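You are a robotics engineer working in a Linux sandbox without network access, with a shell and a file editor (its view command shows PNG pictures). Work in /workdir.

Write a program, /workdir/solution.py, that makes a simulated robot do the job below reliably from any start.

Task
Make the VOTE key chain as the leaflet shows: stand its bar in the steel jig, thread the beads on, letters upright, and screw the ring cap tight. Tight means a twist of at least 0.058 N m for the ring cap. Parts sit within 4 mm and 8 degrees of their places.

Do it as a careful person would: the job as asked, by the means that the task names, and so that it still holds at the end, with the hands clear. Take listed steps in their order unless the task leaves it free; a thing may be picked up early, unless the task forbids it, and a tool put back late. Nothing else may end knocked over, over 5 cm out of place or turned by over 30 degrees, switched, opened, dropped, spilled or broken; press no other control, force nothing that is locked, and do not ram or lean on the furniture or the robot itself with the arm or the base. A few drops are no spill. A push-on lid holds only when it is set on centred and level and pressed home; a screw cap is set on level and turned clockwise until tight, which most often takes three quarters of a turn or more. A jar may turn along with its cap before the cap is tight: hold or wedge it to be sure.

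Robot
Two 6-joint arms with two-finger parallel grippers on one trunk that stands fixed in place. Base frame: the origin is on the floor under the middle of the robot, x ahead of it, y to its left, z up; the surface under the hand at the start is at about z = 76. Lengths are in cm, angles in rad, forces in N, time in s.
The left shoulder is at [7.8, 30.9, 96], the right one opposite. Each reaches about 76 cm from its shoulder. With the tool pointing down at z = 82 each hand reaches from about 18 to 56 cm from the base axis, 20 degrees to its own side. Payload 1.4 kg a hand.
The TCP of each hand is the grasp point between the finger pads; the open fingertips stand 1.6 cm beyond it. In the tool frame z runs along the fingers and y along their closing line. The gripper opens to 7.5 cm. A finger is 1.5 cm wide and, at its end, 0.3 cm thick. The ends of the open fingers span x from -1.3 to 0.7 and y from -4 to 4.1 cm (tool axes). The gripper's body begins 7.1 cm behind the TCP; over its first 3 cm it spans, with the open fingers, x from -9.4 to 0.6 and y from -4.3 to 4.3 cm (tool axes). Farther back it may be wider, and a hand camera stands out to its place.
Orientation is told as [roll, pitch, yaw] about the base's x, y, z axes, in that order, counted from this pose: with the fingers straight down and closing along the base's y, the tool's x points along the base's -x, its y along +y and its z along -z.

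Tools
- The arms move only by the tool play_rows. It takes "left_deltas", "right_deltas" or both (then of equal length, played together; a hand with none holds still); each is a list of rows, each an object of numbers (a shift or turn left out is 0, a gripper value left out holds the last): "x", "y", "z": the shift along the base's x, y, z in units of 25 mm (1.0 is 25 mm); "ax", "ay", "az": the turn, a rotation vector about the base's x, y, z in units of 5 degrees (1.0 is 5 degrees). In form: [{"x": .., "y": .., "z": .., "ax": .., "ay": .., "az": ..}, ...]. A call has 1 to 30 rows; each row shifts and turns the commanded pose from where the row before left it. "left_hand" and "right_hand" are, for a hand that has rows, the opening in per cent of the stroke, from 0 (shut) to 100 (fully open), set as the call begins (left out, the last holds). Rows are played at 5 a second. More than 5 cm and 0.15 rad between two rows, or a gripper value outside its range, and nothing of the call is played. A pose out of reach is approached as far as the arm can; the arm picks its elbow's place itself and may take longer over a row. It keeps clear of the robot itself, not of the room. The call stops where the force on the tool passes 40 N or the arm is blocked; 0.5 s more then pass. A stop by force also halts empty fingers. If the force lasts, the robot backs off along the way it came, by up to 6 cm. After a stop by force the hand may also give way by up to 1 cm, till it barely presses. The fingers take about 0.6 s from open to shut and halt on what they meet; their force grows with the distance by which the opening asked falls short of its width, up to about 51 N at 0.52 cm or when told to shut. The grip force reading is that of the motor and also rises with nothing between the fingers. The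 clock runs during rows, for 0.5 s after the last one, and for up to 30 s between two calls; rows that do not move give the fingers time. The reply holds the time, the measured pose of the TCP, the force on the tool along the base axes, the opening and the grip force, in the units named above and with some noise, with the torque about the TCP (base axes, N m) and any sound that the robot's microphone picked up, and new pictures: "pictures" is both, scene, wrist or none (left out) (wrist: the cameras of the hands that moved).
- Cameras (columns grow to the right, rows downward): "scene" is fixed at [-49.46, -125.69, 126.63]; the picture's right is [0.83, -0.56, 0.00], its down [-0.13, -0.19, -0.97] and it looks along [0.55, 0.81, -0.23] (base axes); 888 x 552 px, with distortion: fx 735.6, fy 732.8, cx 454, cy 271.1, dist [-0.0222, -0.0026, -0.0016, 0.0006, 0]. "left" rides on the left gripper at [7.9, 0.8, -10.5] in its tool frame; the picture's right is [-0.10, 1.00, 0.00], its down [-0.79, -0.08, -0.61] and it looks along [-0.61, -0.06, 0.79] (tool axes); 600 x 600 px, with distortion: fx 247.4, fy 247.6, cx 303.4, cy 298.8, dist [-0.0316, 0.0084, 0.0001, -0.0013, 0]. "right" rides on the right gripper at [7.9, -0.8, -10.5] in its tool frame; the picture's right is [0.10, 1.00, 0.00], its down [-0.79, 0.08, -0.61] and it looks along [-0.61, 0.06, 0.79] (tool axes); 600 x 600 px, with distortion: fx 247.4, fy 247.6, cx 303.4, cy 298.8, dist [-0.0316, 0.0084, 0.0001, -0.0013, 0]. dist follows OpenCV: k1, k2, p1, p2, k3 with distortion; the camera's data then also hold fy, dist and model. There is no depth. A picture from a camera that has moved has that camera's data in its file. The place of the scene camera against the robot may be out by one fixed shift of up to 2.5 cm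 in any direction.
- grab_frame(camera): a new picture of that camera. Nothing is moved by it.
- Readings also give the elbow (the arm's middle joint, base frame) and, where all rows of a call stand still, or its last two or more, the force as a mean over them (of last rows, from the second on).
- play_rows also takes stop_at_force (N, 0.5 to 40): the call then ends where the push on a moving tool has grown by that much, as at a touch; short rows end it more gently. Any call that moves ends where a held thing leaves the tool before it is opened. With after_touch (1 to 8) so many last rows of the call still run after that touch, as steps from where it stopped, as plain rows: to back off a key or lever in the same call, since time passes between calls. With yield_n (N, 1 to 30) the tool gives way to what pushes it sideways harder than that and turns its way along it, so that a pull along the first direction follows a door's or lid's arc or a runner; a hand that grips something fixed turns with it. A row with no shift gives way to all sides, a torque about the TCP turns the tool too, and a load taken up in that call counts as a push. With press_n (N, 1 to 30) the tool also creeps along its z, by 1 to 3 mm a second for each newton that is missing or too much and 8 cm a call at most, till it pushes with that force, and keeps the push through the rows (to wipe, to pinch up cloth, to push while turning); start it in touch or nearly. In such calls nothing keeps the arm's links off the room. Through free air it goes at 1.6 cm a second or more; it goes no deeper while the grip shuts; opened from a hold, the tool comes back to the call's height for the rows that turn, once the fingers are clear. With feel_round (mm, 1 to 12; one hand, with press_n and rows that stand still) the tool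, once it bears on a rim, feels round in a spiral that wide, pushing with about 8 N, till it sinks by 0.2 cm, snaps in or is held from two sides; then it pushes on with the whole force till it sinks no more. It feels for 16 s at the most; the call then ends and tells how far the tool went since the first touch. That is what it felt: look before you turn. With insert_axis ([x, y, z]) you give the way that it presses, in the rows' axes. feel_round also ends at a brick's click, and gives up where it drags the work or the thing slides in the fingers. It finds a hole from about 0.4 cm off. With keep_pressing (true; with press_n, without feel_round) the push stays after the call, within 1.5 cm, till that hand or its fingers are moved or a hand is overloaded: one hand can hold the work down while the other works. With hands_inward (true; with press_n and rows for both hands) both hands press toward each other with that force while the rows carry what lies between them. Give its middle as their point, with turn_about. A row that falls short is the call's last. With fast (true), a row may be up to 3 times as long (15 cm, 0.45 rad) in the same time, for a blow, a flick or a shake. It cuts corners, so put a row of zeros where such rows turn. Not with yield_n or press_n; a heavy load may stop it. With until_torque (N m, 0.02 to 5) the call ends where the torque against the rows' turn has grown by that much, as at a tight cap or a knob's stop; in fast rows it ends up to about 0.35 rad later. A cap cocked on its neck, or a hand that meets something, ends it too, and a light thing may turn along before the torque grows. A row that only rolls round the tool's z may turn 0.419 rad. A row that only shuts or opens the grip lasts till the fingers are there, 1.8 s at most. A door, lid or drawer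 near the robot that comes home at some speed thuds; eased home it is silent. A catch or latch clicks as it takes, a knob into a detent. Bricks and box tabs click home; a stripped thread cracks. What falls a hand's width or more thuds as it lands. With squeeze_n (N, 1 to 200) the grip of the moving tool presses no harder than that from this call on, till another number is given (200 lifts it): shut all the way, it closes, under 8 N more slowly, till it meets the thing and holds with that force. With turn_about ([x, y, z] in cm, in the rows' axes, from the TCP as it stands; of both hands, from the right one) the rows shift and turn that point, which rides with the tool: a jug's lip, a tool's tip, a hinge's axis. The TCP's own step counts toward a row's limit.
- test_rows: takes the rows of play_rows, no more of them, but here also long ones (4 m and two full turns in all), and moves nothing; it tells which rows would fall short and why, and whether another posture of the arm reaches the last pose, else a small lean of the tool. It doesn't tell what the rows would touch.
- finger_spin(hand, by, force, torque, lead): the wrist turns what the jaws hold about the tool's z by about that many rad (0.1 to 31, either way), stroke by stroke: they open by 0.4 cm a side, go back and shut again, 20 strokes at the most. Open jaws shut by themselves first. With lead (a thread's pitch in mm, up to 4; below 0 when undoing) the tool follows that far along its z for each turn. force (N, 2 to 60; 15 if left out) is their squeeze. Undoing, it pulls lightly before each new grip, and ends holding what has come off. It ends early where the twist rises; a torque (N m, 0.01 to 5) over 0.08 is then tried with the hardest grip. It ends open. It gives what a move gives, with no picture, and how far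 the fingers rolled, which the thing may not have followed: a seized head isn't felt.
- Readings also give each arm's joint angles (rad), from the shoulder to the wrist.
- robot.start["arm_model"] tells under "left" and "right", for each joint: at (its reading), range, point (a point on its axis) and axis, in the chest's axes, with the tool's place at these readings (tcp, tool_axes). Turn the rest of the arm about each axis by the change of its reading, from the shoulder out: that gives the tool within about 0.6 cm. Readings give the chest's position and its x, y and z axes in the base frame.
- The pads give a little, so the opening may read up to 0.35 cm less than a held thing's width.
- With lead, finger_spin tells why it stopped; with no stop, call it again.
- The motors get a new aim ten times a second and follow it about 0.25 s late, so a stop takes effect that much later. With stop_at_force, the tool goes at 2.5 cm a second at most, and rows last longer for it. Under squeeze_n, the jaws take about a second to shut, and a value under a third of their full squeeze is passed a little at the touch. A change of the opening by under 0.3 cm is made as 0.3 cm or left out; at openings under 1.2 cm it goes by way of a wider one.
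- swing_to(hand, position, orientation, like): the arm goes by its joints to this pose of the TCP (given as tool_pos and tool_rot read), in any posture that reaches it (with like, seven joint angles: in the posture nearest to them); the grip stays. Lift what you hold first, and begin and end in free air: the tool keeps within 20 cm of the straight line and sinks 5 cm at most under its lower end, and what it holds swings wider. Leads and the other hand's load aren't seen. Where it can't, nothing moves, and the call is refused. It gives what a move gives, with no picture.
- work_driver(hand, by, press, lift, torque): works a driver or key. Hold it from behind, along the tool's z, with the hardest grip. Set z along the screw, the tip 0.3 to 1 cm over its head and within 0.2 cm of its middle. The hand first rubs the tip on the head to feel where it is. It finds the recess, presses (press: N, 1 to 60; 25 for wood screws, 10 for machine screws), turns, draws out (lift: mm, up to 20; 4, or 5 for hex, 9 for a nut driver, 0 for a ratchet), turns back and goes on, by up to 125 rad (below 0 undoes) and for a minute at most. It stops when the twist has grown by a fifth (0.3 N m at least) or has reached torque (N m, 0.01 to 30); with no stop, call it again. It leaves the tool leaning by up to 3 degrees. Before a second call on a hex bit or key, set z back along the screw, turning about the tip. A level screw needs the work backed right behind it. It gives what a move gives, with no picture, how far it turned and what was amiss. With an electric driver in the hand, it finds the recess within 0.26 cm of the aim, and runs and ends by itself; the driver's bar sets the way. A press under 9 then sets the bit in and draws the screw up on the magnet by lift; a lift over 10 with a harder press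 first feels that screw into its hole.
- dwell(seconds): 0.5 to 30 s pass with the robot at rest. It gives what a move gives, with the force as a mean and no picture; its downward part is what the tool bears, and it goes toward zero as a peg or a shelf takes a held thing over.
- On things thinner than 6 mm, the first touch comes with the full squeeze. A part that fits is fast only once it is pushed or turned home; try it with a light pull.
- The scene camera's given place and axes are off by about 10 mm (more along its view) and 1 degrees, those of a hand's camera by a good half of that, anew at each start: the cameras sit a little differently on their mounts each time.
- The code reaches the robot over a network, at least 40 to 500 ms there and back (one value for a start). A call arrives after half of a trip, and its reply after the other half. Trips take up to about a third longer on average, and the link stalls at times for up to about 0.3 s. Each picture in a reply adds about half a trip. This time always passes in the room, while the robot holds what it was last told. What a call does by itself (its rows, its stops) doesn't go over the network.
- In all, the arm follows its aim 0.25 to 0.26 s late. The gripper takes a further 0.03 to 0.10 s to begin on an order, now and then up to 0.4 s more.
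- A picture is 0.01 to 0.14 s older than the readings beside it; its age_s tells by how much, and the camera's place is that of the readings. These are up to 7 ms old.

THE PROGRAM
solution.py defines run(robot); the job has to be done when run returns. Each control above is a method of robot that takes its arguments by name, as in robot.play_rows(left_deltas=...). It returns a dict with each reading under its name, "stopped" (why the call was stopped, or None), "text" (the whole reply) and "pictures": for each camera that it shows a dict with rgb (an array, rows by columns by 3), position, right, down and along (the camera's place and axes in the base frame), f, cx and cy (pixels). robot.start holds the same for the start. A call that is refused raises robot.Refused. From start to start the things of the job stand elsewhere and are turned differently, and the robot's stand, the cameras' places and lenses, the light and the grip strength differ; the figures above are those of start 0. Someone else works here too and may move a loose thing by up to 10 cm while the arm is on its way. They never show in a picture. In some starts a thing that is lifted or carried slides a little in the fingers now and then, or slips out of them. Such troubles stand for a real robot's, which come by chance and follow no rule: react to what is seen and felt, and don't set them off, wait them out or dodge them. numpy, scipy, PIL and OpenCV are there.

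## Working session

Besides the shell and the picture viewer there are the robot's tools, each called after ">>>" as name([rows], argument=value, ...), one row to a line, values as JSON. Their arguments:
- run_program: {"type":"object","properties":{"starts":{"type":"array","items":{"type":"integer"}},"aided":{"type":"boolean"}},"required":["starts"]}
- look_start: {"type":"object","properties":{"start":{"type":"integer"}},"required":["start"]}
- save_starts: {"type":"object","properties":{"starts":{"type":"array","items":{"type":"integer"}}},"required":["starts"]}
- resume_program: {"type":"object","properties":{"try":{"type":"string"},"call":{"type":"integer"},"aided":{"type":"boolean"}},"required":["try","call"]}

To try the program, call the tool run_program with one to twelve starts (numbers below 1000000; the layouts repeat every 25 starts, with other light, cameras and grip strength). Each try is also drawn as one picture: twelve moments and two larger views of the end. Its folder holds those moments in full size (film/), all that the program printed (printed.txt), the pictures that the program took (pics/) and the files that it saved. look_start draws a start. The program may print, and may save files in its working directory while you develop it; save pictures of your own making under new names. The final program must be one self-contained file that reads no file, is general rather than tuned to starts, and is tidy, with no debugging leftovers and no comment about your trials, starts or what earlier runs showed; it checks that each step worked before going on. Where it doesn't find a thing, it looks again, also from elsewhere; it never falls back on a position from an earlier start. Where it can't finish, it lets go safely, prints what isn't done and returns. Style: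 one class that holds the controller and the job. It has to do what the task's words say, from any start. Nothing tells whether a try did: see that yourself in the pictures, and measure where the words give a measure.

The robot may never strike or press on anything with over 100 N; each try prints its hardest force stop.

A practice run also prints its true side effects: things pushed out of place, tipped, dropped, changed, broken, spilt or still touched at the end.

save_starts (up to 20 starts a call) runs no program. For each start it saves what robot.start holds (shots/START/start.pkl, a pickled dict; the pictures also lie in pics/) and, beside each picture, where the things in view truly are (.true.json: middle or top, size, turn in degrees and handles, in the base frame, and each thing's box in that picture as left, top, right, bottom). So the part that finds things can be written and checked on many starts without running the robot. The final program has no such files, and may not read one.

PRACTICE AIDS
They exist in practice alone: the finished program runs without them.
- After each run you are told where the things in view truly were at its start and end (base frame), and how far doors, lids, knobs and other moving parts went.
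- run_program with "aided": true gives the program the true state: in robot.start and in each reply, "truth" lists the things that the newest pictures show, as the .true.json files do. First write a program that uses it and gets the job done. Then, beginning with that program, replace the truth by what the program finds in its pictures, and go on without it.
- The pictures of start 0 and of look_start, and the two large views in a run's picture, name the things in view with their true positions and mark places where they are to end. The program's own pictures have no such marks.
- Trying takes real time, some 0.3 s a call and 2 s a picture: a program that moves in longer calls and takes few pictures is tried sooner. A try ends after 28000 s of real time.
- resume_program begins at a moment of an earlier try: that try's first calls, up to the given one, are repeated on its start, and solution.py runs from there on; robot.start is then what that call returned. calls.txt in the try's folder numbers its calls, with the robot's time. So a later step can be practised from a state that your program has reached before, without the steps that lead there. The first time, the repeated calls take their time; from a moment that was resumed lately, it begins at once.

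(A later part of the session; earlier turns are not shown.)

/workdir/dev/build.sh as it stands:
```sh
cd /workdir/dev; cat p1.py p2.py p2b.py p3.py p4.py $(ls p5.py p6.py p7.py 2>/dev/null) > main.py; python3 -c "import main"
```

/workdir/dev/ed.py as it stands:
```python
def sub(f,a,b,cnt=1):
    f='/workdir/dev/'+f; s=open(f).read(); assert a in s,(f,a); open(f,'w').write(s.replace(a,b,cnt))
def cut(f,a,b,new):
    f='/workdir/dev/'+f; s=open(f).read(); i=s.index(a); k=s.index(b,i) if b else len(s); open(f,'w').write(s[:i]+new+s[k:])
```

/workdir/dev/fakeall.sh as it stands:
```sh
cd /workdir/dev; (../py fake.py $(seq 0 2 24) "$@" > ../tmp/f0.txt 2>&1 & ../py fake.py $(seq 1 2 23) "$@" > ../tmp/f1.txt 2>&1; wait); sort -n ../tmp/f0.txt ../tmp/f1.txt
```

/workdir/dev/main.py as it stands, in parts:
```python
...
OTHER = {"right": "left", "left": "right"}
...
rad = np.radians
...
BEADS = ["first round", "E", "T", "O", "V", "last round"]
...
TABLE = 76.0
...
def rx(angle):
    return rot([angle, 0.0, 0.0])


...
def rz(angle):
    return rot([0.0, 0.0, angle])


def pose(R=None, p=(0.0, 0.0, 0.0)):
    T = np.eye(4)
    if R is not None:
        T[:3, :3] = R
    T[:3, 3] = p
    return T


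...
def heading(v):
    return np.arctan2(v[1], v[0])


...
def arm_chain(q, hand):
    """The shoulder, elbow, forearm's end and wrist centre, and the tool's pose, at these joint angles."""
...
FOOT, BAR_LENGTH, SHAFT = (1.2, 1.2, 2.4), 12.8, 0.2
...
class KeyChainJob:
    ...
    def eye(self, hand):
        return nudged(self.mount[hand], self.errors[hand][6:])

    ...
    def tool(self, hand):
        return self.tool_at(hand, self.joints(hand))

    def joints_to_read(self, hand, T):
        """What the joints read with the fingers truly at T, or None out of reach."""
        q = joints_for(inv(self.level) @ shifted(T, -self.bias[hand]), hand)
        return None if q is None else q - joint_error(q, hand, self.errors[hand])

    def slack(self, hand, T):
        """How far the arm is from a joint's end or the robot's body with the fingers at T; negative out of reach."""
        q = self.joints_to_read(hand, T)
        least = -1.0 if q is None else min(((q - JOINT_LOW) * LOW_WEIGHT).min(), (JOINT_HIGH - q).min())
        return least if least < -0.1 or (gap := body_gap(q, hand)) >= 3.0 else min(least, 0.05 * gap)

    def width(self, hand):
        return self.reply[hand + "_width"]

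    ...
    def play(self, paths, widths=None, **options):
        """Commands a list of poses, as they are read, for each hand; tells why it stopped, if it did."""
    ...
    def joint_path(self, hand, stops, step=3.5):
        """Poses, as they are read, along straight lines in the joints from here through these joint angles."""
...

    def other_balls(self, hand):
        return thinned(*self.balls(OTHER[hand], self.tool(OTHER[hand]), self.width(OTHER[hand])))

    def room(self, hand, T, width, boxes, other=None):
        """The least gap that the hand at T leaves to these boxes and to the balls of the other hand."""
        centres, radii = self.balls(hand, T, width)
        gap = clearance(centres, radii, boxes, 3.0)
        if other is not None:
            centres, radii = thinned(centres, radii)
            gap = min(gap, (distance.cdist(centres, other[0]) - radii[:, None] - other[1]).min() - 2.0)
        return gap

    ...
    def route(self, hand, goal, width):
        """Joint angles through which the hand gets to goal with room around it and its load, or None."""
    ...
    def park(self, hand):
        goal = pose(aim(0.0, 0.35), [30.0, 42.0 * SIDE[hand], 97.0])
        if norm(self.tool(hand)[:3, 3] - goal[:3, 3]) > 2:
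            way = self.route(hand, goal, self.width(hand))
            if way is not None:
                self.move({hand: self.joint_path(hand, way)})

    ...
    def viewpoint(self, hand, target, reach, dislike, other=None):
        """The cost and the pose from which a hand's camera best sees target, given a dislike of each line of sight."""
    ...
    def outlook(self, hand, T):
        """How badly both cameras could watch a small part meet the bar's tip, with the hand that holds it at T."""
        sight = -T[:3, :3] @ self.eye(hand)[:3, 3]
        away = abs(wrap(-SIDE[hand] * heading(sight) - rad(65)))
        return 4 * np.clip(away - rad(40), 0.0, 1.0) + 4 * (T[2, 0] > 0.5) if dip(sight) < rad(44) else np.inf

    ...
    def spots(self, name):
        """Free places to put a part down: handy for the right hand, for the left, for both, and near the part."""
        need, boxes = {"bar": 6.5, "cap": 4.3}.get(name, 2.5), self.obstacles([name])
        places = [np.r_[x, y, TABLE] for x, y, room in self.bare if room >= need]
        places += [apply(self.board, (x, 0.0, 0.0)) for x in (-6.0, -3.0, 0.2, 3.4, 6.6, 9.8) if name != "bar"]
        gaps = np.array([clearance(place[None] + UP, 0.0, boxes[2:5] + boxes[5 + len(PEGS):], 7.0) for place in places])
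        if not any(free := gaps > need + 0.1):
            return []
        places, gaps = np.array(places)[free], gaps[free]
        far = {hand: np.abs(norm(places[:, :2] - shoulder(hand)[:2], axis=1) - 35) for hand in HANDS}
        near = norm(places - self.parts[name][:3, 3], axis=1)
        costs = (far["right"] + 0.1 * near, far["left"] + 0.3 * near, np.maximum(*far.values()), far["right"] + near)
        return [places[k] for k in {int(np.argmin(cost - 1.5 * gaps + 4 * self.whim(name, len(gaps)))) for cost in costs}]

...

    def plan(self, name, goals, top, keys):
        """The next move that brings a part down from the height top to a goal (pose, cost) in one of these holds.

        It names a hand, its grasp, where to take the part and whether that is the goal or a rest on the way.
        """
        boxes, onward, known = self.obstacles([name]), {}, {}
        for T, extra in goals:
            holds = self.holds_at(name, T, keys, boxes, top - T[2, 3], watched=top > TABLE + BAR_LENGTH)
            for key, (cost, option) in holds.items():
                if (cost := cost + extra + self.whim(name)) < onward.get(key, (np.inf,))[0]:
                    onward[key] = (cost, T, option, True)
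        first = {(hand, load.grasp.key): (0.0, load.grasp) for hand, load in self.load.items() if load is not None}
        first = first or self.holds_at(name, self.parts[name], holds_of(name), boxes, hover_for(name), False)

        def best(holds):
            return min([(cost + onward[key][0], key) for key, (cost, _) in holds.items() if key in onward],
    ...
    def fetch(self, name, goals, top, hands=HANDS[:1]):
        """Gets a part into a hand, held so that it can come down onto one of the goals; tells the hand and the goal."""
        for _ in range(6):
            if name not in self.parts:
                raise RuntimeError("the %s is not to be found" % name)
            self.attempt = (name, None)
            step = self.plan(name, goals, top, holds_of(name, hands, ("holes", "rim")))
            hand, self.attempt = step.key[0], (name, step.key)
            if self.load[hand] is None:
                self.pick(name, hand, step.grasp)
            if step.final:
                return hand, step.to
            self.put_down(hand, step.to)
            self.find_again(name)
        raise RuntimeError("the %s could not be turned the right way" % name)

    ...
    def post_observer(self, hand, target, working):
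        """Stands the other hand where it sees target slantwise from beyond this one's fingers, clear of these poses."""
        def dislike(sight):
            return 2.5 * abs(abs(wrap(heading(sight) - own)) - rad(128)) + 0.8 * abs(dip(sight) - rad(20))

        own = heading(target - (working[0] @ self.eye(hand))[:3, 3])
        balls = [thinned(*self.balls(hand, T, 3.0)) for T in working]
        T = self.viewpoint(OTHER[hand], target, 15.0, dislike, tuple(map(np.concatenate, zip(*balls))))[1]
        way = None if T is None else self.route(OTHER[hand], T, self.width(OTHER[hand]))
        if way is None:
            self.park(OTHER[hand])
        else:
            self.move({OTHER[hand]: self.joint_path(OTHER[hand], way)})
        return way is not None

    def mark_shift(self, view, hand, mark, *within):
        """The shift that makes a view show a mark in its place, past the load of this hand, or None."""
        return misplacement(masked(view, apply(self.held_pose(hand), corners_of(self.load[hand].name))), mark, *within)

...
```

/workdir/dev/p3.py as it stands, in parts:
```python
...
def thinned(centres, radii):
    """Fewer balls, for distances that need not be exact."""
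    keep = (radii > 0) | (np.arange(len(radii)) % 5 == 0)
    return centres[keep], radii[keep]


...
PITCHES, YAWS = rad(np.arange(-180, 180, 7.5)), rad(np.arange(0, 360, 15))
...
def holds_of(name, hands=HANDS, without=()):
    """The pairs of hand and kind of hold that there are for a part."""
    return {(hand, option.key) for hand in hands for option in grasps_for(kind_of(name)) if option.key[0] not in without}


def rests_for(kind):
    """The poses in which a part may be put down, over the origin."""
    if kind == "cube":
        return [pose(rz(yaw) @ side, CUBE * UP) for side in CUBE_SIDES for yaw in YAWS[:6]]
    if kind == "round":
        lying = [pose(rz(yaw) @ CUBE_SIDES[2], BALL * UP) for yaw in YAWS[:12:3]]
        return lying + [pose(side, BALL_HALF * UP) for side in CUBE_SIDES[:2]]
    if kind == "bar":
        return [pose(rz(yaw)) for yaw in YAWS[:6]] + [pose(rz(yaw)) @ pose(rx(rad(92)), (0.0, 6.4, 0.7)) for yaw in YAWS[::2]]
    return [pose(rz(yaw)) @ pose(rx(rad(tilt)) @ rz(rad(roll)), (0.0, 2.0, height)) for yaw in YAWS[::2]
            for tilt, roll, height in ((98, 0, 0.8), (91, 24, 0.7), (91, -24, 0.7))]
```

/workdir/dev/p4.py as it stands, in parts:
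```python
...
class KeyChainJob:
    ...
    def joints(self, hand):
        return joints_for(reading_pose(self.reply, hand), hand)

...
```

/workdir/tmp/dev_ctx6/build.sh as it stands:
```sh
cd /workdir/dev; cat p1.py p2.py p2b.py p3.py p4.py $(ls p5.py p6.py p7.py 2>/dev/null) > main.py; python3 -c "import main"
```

```bash
cd /workdir
cat > tmp/e22.py <<'E'
from ed import *
sub('p3.py',''' + [pose(rz(yaw)) @ pose(rx(rad(92)), (0.0, 6.4, 0.7)) for yaw in YAWS[::2]]
''','\n')
sub('p6.py','''{"bar": 6.5, "cap": 4.3}.get(name, 2.5)''','''2.5 if name in BEADS else 4.3''')
sub('p6.py',''' for x in (-6.0, -3.0, 0.2, 3.4, 6.6, 9.8) if name != "bar"]''',''' for x in (-6.0, -3.0, 0.2, 3.4, 6.6, 9.8)]''')
sub('p6.py','def plan(self, name, goals, top, keys):','def plan(self, name, goals, top, keys, watched=False):')
sub('p6.py','watched=top > TABLE + BAR_LENGTH)','watched=watched)')
sub('p6.py','holds_of(name, hands, ("holes", "rim")))','holds_of(name, hands, ("holes", "rim")), True)')
sub('p6.py','''could watch a small part meet the bar's tip, with''','''could watch a part meet its mate, with''')
cut('p4.py','''    def other_balls''','''    def room(''','''    def bulk(self, hand, T, width):
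        """Balls for the other hand to keep off with this one at T; the robot wants a wide berth round an elbow."""
        centres, radii = thinned(*self.balls(hand, T, width))
        root, elbow, forearm, _ = arm_chain(self.joints_to_read(hand, T), hand)[0]
        arm = np.vstack([np.linspace(root, elbow, 6), np.linspace(elbow, forearm, 6)[1:4]])
        return np.vstack([centres, arm]), np.r_[radii, [6.5] * len(arm)]

    def other_balls(self, hand):
        return self.bulk(OTHER[hand], self.tool(OTHER[hand]), self.width(OTHER[hand]))

''')
cut('p7.py','''        own = heading(target''','''    def mark_shift''','''        own, other = heading(target - (working[0] @ self.eye(hand))[:3, 3]), OTHER[hand]
        balls = [self.bulk(hand, T, 3.0) for T in working if self.slack(hand, T) > -1]
        T = self.viewpoint(other, target, 15.0, dislike, tuple(map(np.concatenate, zip(*balls))))[1]
        way = None if T is None else self.route(other, T, self.width(other))
        if way is None or self.play({other: self.joint_path(other, way)}):
            self.park(other)
            return False
        return True

''')
E
PYTHONPATH=/workdir/dev python3 tmp/e22.py; bash dev/build.sh; grep -n "joints_for(\|joints_to_read(" dev/main.py | cut -c1-170
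```

```text
145:def joints_for(T, hand):
934:    q = joints_for(T, hand)
1144:        return joints_for(reading_pose(self.reply, hand), hand)
1153:    def joints_to_read(self, hand, T):
1155:        q = joints_for(inv(self.level) @ shifted(T, -self.bias[hand]), hand)
1160:        q = self.joints_to_read(hand, T)
1203:        path, q = [], joints_for(self.command[hand], hand)
1221:            way = between(start, shifted(arm_chain(self.joints_to_read(hand, T), hand)[1], self.lead[hand]))
1261:        root, elbow, forearm, _ = arm_chain(self.joints_to_read(hand, T), hand)[0]
1309:        stops = [self.joints(hand), self.joints_to_read(hand, goal)]
1310:        vias = [self.joints_to_read(hand, T) for T in vias if self.slack(hand, T) > 0.02]
1354:        q = joints_for(camera_pose(picture) @ inv(self.mount[hand]), hand)
1443:                paths = {hand: self.joint_path(hand, [self.joints_to_read(hand, goals[hand])]) for hand in HANDS}
```

```bash
cd /workdir; cat > tmp/e23.py <<'E'
from ed import *
cut('p4.py','''    def bulk''','''    def room(''','''    def other_balls(self, hand):
        """Balls for a hand to keep off: the other hand, and wide ones round its elbow, where the robot wants more room."""
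        other = OTHER[hand]
        centres, radii = thinned(*self.balls(other, self.tool(other), self.width(other)))
        root, elbow, forearm, _ = arm_chain(self.joints(other), other)[0]
        arm = np.vstack([np.linspace(root, elbow, 6), np.linspace(elbow, forearm, 6)[1:4]])
        return np.vstack([centres, arm]), np.r_[radii, [6.5] * len(arm)]

''')
sub('p7.py','''[self.bulk(hand, T, 3.0) for T in working if self.slack(hand, T) > -1]''','''[thinned(*self.balls(hand, T, 3.0)) for T in working] + [self.other_balls(other)]''')
E
PYTHONPATH=/workdir/dev python3 tmp/e23.py; bash dev/build.sh; (time bash dev/fakeall.sh) > tmp/fakeall15.txt 2>&1; cut -c1-250 tmp/fakeall15.txt
```

```text
Still running in the background as job /tmp/bash_jobs.1000/dcf904adab0c (pid 8644).
```

```bash
cd /workdir; cut -c1-235 tmp/fakeall15.txt | sed 's/[|/]\{4,\}/S/; s/ calls[0-9]* rows[0-9]*//'
```

```text
0 ok bar:r [p23] firstR:r [p45] E:r [p38] T:r [p30] O:r [p30] V:r [p23] lastR:r [p23] cap:r(c2.0) WD-0.03 cap:l [p90] WD-0.02 S slack0.04 body2.7 86s
1 ok bar:r [p30] firstR:r [p53] E:l E:r [p38] T:r [p60] O:r [p52] V:r [p38] lastR:r [p38] cap:l [p90] S slack0.02 body3.0 62s
2 ok bar:r [p30] firstR:r [p45] E:r [p38] T:r T:r [p23] O:r [p45] V:r [p30] lastR:r(c0.5) [p30] cap:l(c0.5) [p98] WD-0.10 S slack0.07 body3.0 60s
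3 ok bar:r [p38] firstR:r [p45] E:r(c0.8) [p45] T:r [p75] O:l O:r [p30] V:r [p30] lastR:l(c0.5) lastR:r [p68] cap:l(c2.0) WD-0.03 cap:l [p90] S slack0.07 body3.0 86s
4 ok bar:r [p30] firstR:r [p53] E:r [p38] T:r [p45] O:r [p45] V:r(c1.5) [p45] lastR:r [p23] cap:l(c2.0) [p98] WD-0.12 S slack0.06 body1.5 71s
5 ok bar:r [p30] firstR:r [p53] E:l E:r [p38] T:r(c0.5) [p38] O:r O:r [p15] V:r [p30] lastR:r [p30] cap:r [p90] S slack0.03 body3.0 55s
6 ok bar:r [p23] firstR:r [p45] E:r E:r [p53] T:r [p23] O:r(c0.8) [p23] V:r [p60] lastR:r [p30] cap:l cap:l [p98] S slack0.04 body2.0 80s
7 ok bar:r [p30] firstR:r [p45] E:r [p38] T:l T:r [p68] O:r [p45] V:r(c1.5) [p68] lastR:r [p23] cap:r [p30] S slack0.06 body2.7 67s
8 ok bar:r [p30] firstR:r [p45] E:r [p38] T:l T:r [p30] O:l O:r [p68] V:r [p15] lastR:r [p60] cap:l cap:l [p90] WD-0.02 S slack0.04 body3.0 63s
9 ok bar:r [p30] firstR:r [p52] E:r [p38] T:r [p30] O:l O:r [p30] V:r [p30] lastR:r [p30] cap:r(c2.0) [p82] S slack0.06 body3.0 63s
10 ok bar:r [p30] firstR:r [p53] E:r [p38] T:r T:r [p23] O:l O:r [p23] V:l(c0.8) V:r [p23] lastR:r [p30] cap:r(c2.0) [p90] S slack0.07 body3.0 67s
11 ok bar:r [p30] firstR:r [p45] E:r [p38] T:l(c0.8) T:r [p30] O:r(c0.8) [p38] V:r(c0.8) [p23] lastR:r [p15] cap:l(c2.0) [p90] WD-0.07 S slack0.07 body3.0 59s
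12 ok bar:r [p30] firstR:r [p53] E:r E:r [p68] T:r [p38] O:r [p38] V:r [p23] lastR:r [p30] cap:r(c3.5) WD-0.11 cap:l [p82] S slack0.03 body3.0 87s
13 ok bar:r [p38] firstR:r [p53] E:r [p38] T:r(c1.5) [p38] O:l O:r [p68] V:r [p45] lastR:r(c0.5) [p60] cap:l(c3.0) WD-0.05 cap:l [p82] S slack0.05 body3.0 54s
14 ok bar:r [p38] firstR:r [p52] E:r [p45] T:l T:r [p23] O:r(c0.8) [p68] V:r [p38] lastR:r [p38] cap:r [p82] S slack0.11 body3.0 57s
15 ok bar:r [p30] firstR:r [p45] E:r [p38] T:r(c1.5) [p45] O:l O:r [p30] V:r [p30] lastR:r [p38] cap:r [p82] S slack0.03 body3.0 51s
16 ok bar:r [p30] firstR:r [p45] E:r [p38] T:r [p45] O:r [p38] V:r [p45] lastR:r [p45] cap:l(c3.0) WD-0.05 cap:l [p82] S slack0.08 body3.0 44s
17 ok bar:r [p30] firstR:l firstR:r [p53] E:r [p38] T:r [p45] O:l O:r [p30] V:r [p38] lastR:r [p23] cap:r [p90] S slack0.03 body3.0 85s
18 ok bar:r [p37] firstR:r [p45] E:r [p38] T:r [p45] O:r [p45] V:r [p53] lastR:r [p38] cap:r(c3.0) WD-0.05 cap:r [p82] S slack0.09 body3.0 47s
19 ok bar:r [p30] firstR:r [p45] E:r [p38] T:r(c0.8) [p23] O:r [p45] V:r [p30] lastR:r [p38] cap:l [p82] S slack0.05 body3.0 46s
20 ok bar:r [p30] firstR:r [p45] E:r(c0.8) [p45] T:r(c1.5) [p23] O:r [p75] V:r [p30] lastR:r [p23] cap:l [p82] S slack0.03 body3.0 51s
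21 ok bar:r [p30] firstR:r [p53] E:r [p30] T:r [p53] O:r [p38] V:l V:r [p38] lastR:r [p30] cap:r(c2.0) WD-0.09 cap:r [p90] WD-0.02 S slack0.02 body3.0 57s
22 ok bar:r [p30] firstR:r [p45] E:r [p38] T:r [p38] O:l(c0.5) O:r [p45] V:r [p30] lastR:r lastR:r [p68] cap:r(c0.5) [p90] WD-0.10 S slack0.03 body3.0 62s
23 ok bar:r [p38] firstR:r [p45] E:r [p45] T:r [p68] O:l O:r [p30] V:r [p45] lastR:l lastR:r [p30] cap:l(c0.5) [p82] S slack0.06 body3.0 63s
24 ok bar:r [p30] firstR:r [p45] E:r [p38] T:r(c0.8) [p30] O:l O:r [p30] V:r(c0.8) [p23] lastR:r [p38] cap:r(c2.0) [p90] WD-0.06 S slack0.06 body3.0 70s

real	14m6.653s
user	26m15.042s
sys	0m7.264s
```

```bash
cd /workdir; ls; wc dev/main.py; cat solution.py | head
```

```text
crop.py
dev
lay.py
pics
py
runs
shots
solution.py
start0
tmp
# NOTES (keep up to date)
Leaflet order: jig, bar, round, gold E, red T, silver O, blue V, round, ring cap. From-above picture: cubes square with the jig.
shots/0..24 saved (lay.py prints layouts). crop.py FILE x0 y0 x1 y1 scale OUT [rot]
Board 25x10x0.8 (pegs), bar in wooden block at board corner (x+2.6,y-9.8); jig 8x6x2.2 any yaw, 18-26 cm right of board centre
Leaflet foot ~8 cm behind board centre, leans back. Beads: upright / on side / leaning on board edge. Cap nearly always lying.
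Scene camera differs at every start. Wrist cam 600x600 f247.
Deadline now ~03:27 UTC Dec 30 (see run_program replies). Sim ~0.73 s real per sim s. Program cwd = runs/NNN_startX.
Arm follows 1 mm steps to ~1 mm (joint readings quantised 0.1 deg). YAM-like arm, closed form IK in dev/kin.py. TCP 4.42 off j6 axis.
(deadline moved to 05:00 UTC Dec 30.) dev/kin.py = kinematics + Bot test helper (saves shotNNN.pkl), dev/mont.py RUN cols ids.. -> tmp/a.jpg
Reported wrist-cam poses are ~0.5-1 cm / 2-4 deg off. Truth 'box' is not usable for PnP. Wrist pics: gripper fills lower half (view rotated 180).
Leaflet leans back; beads/cap can be close to it -> pitch tool forward (fingers' straight side faces camera, tool +x).
  2084  14170 109210 dev/main.py
def run(robot):
    print(robot.start['text'][:1800])
```

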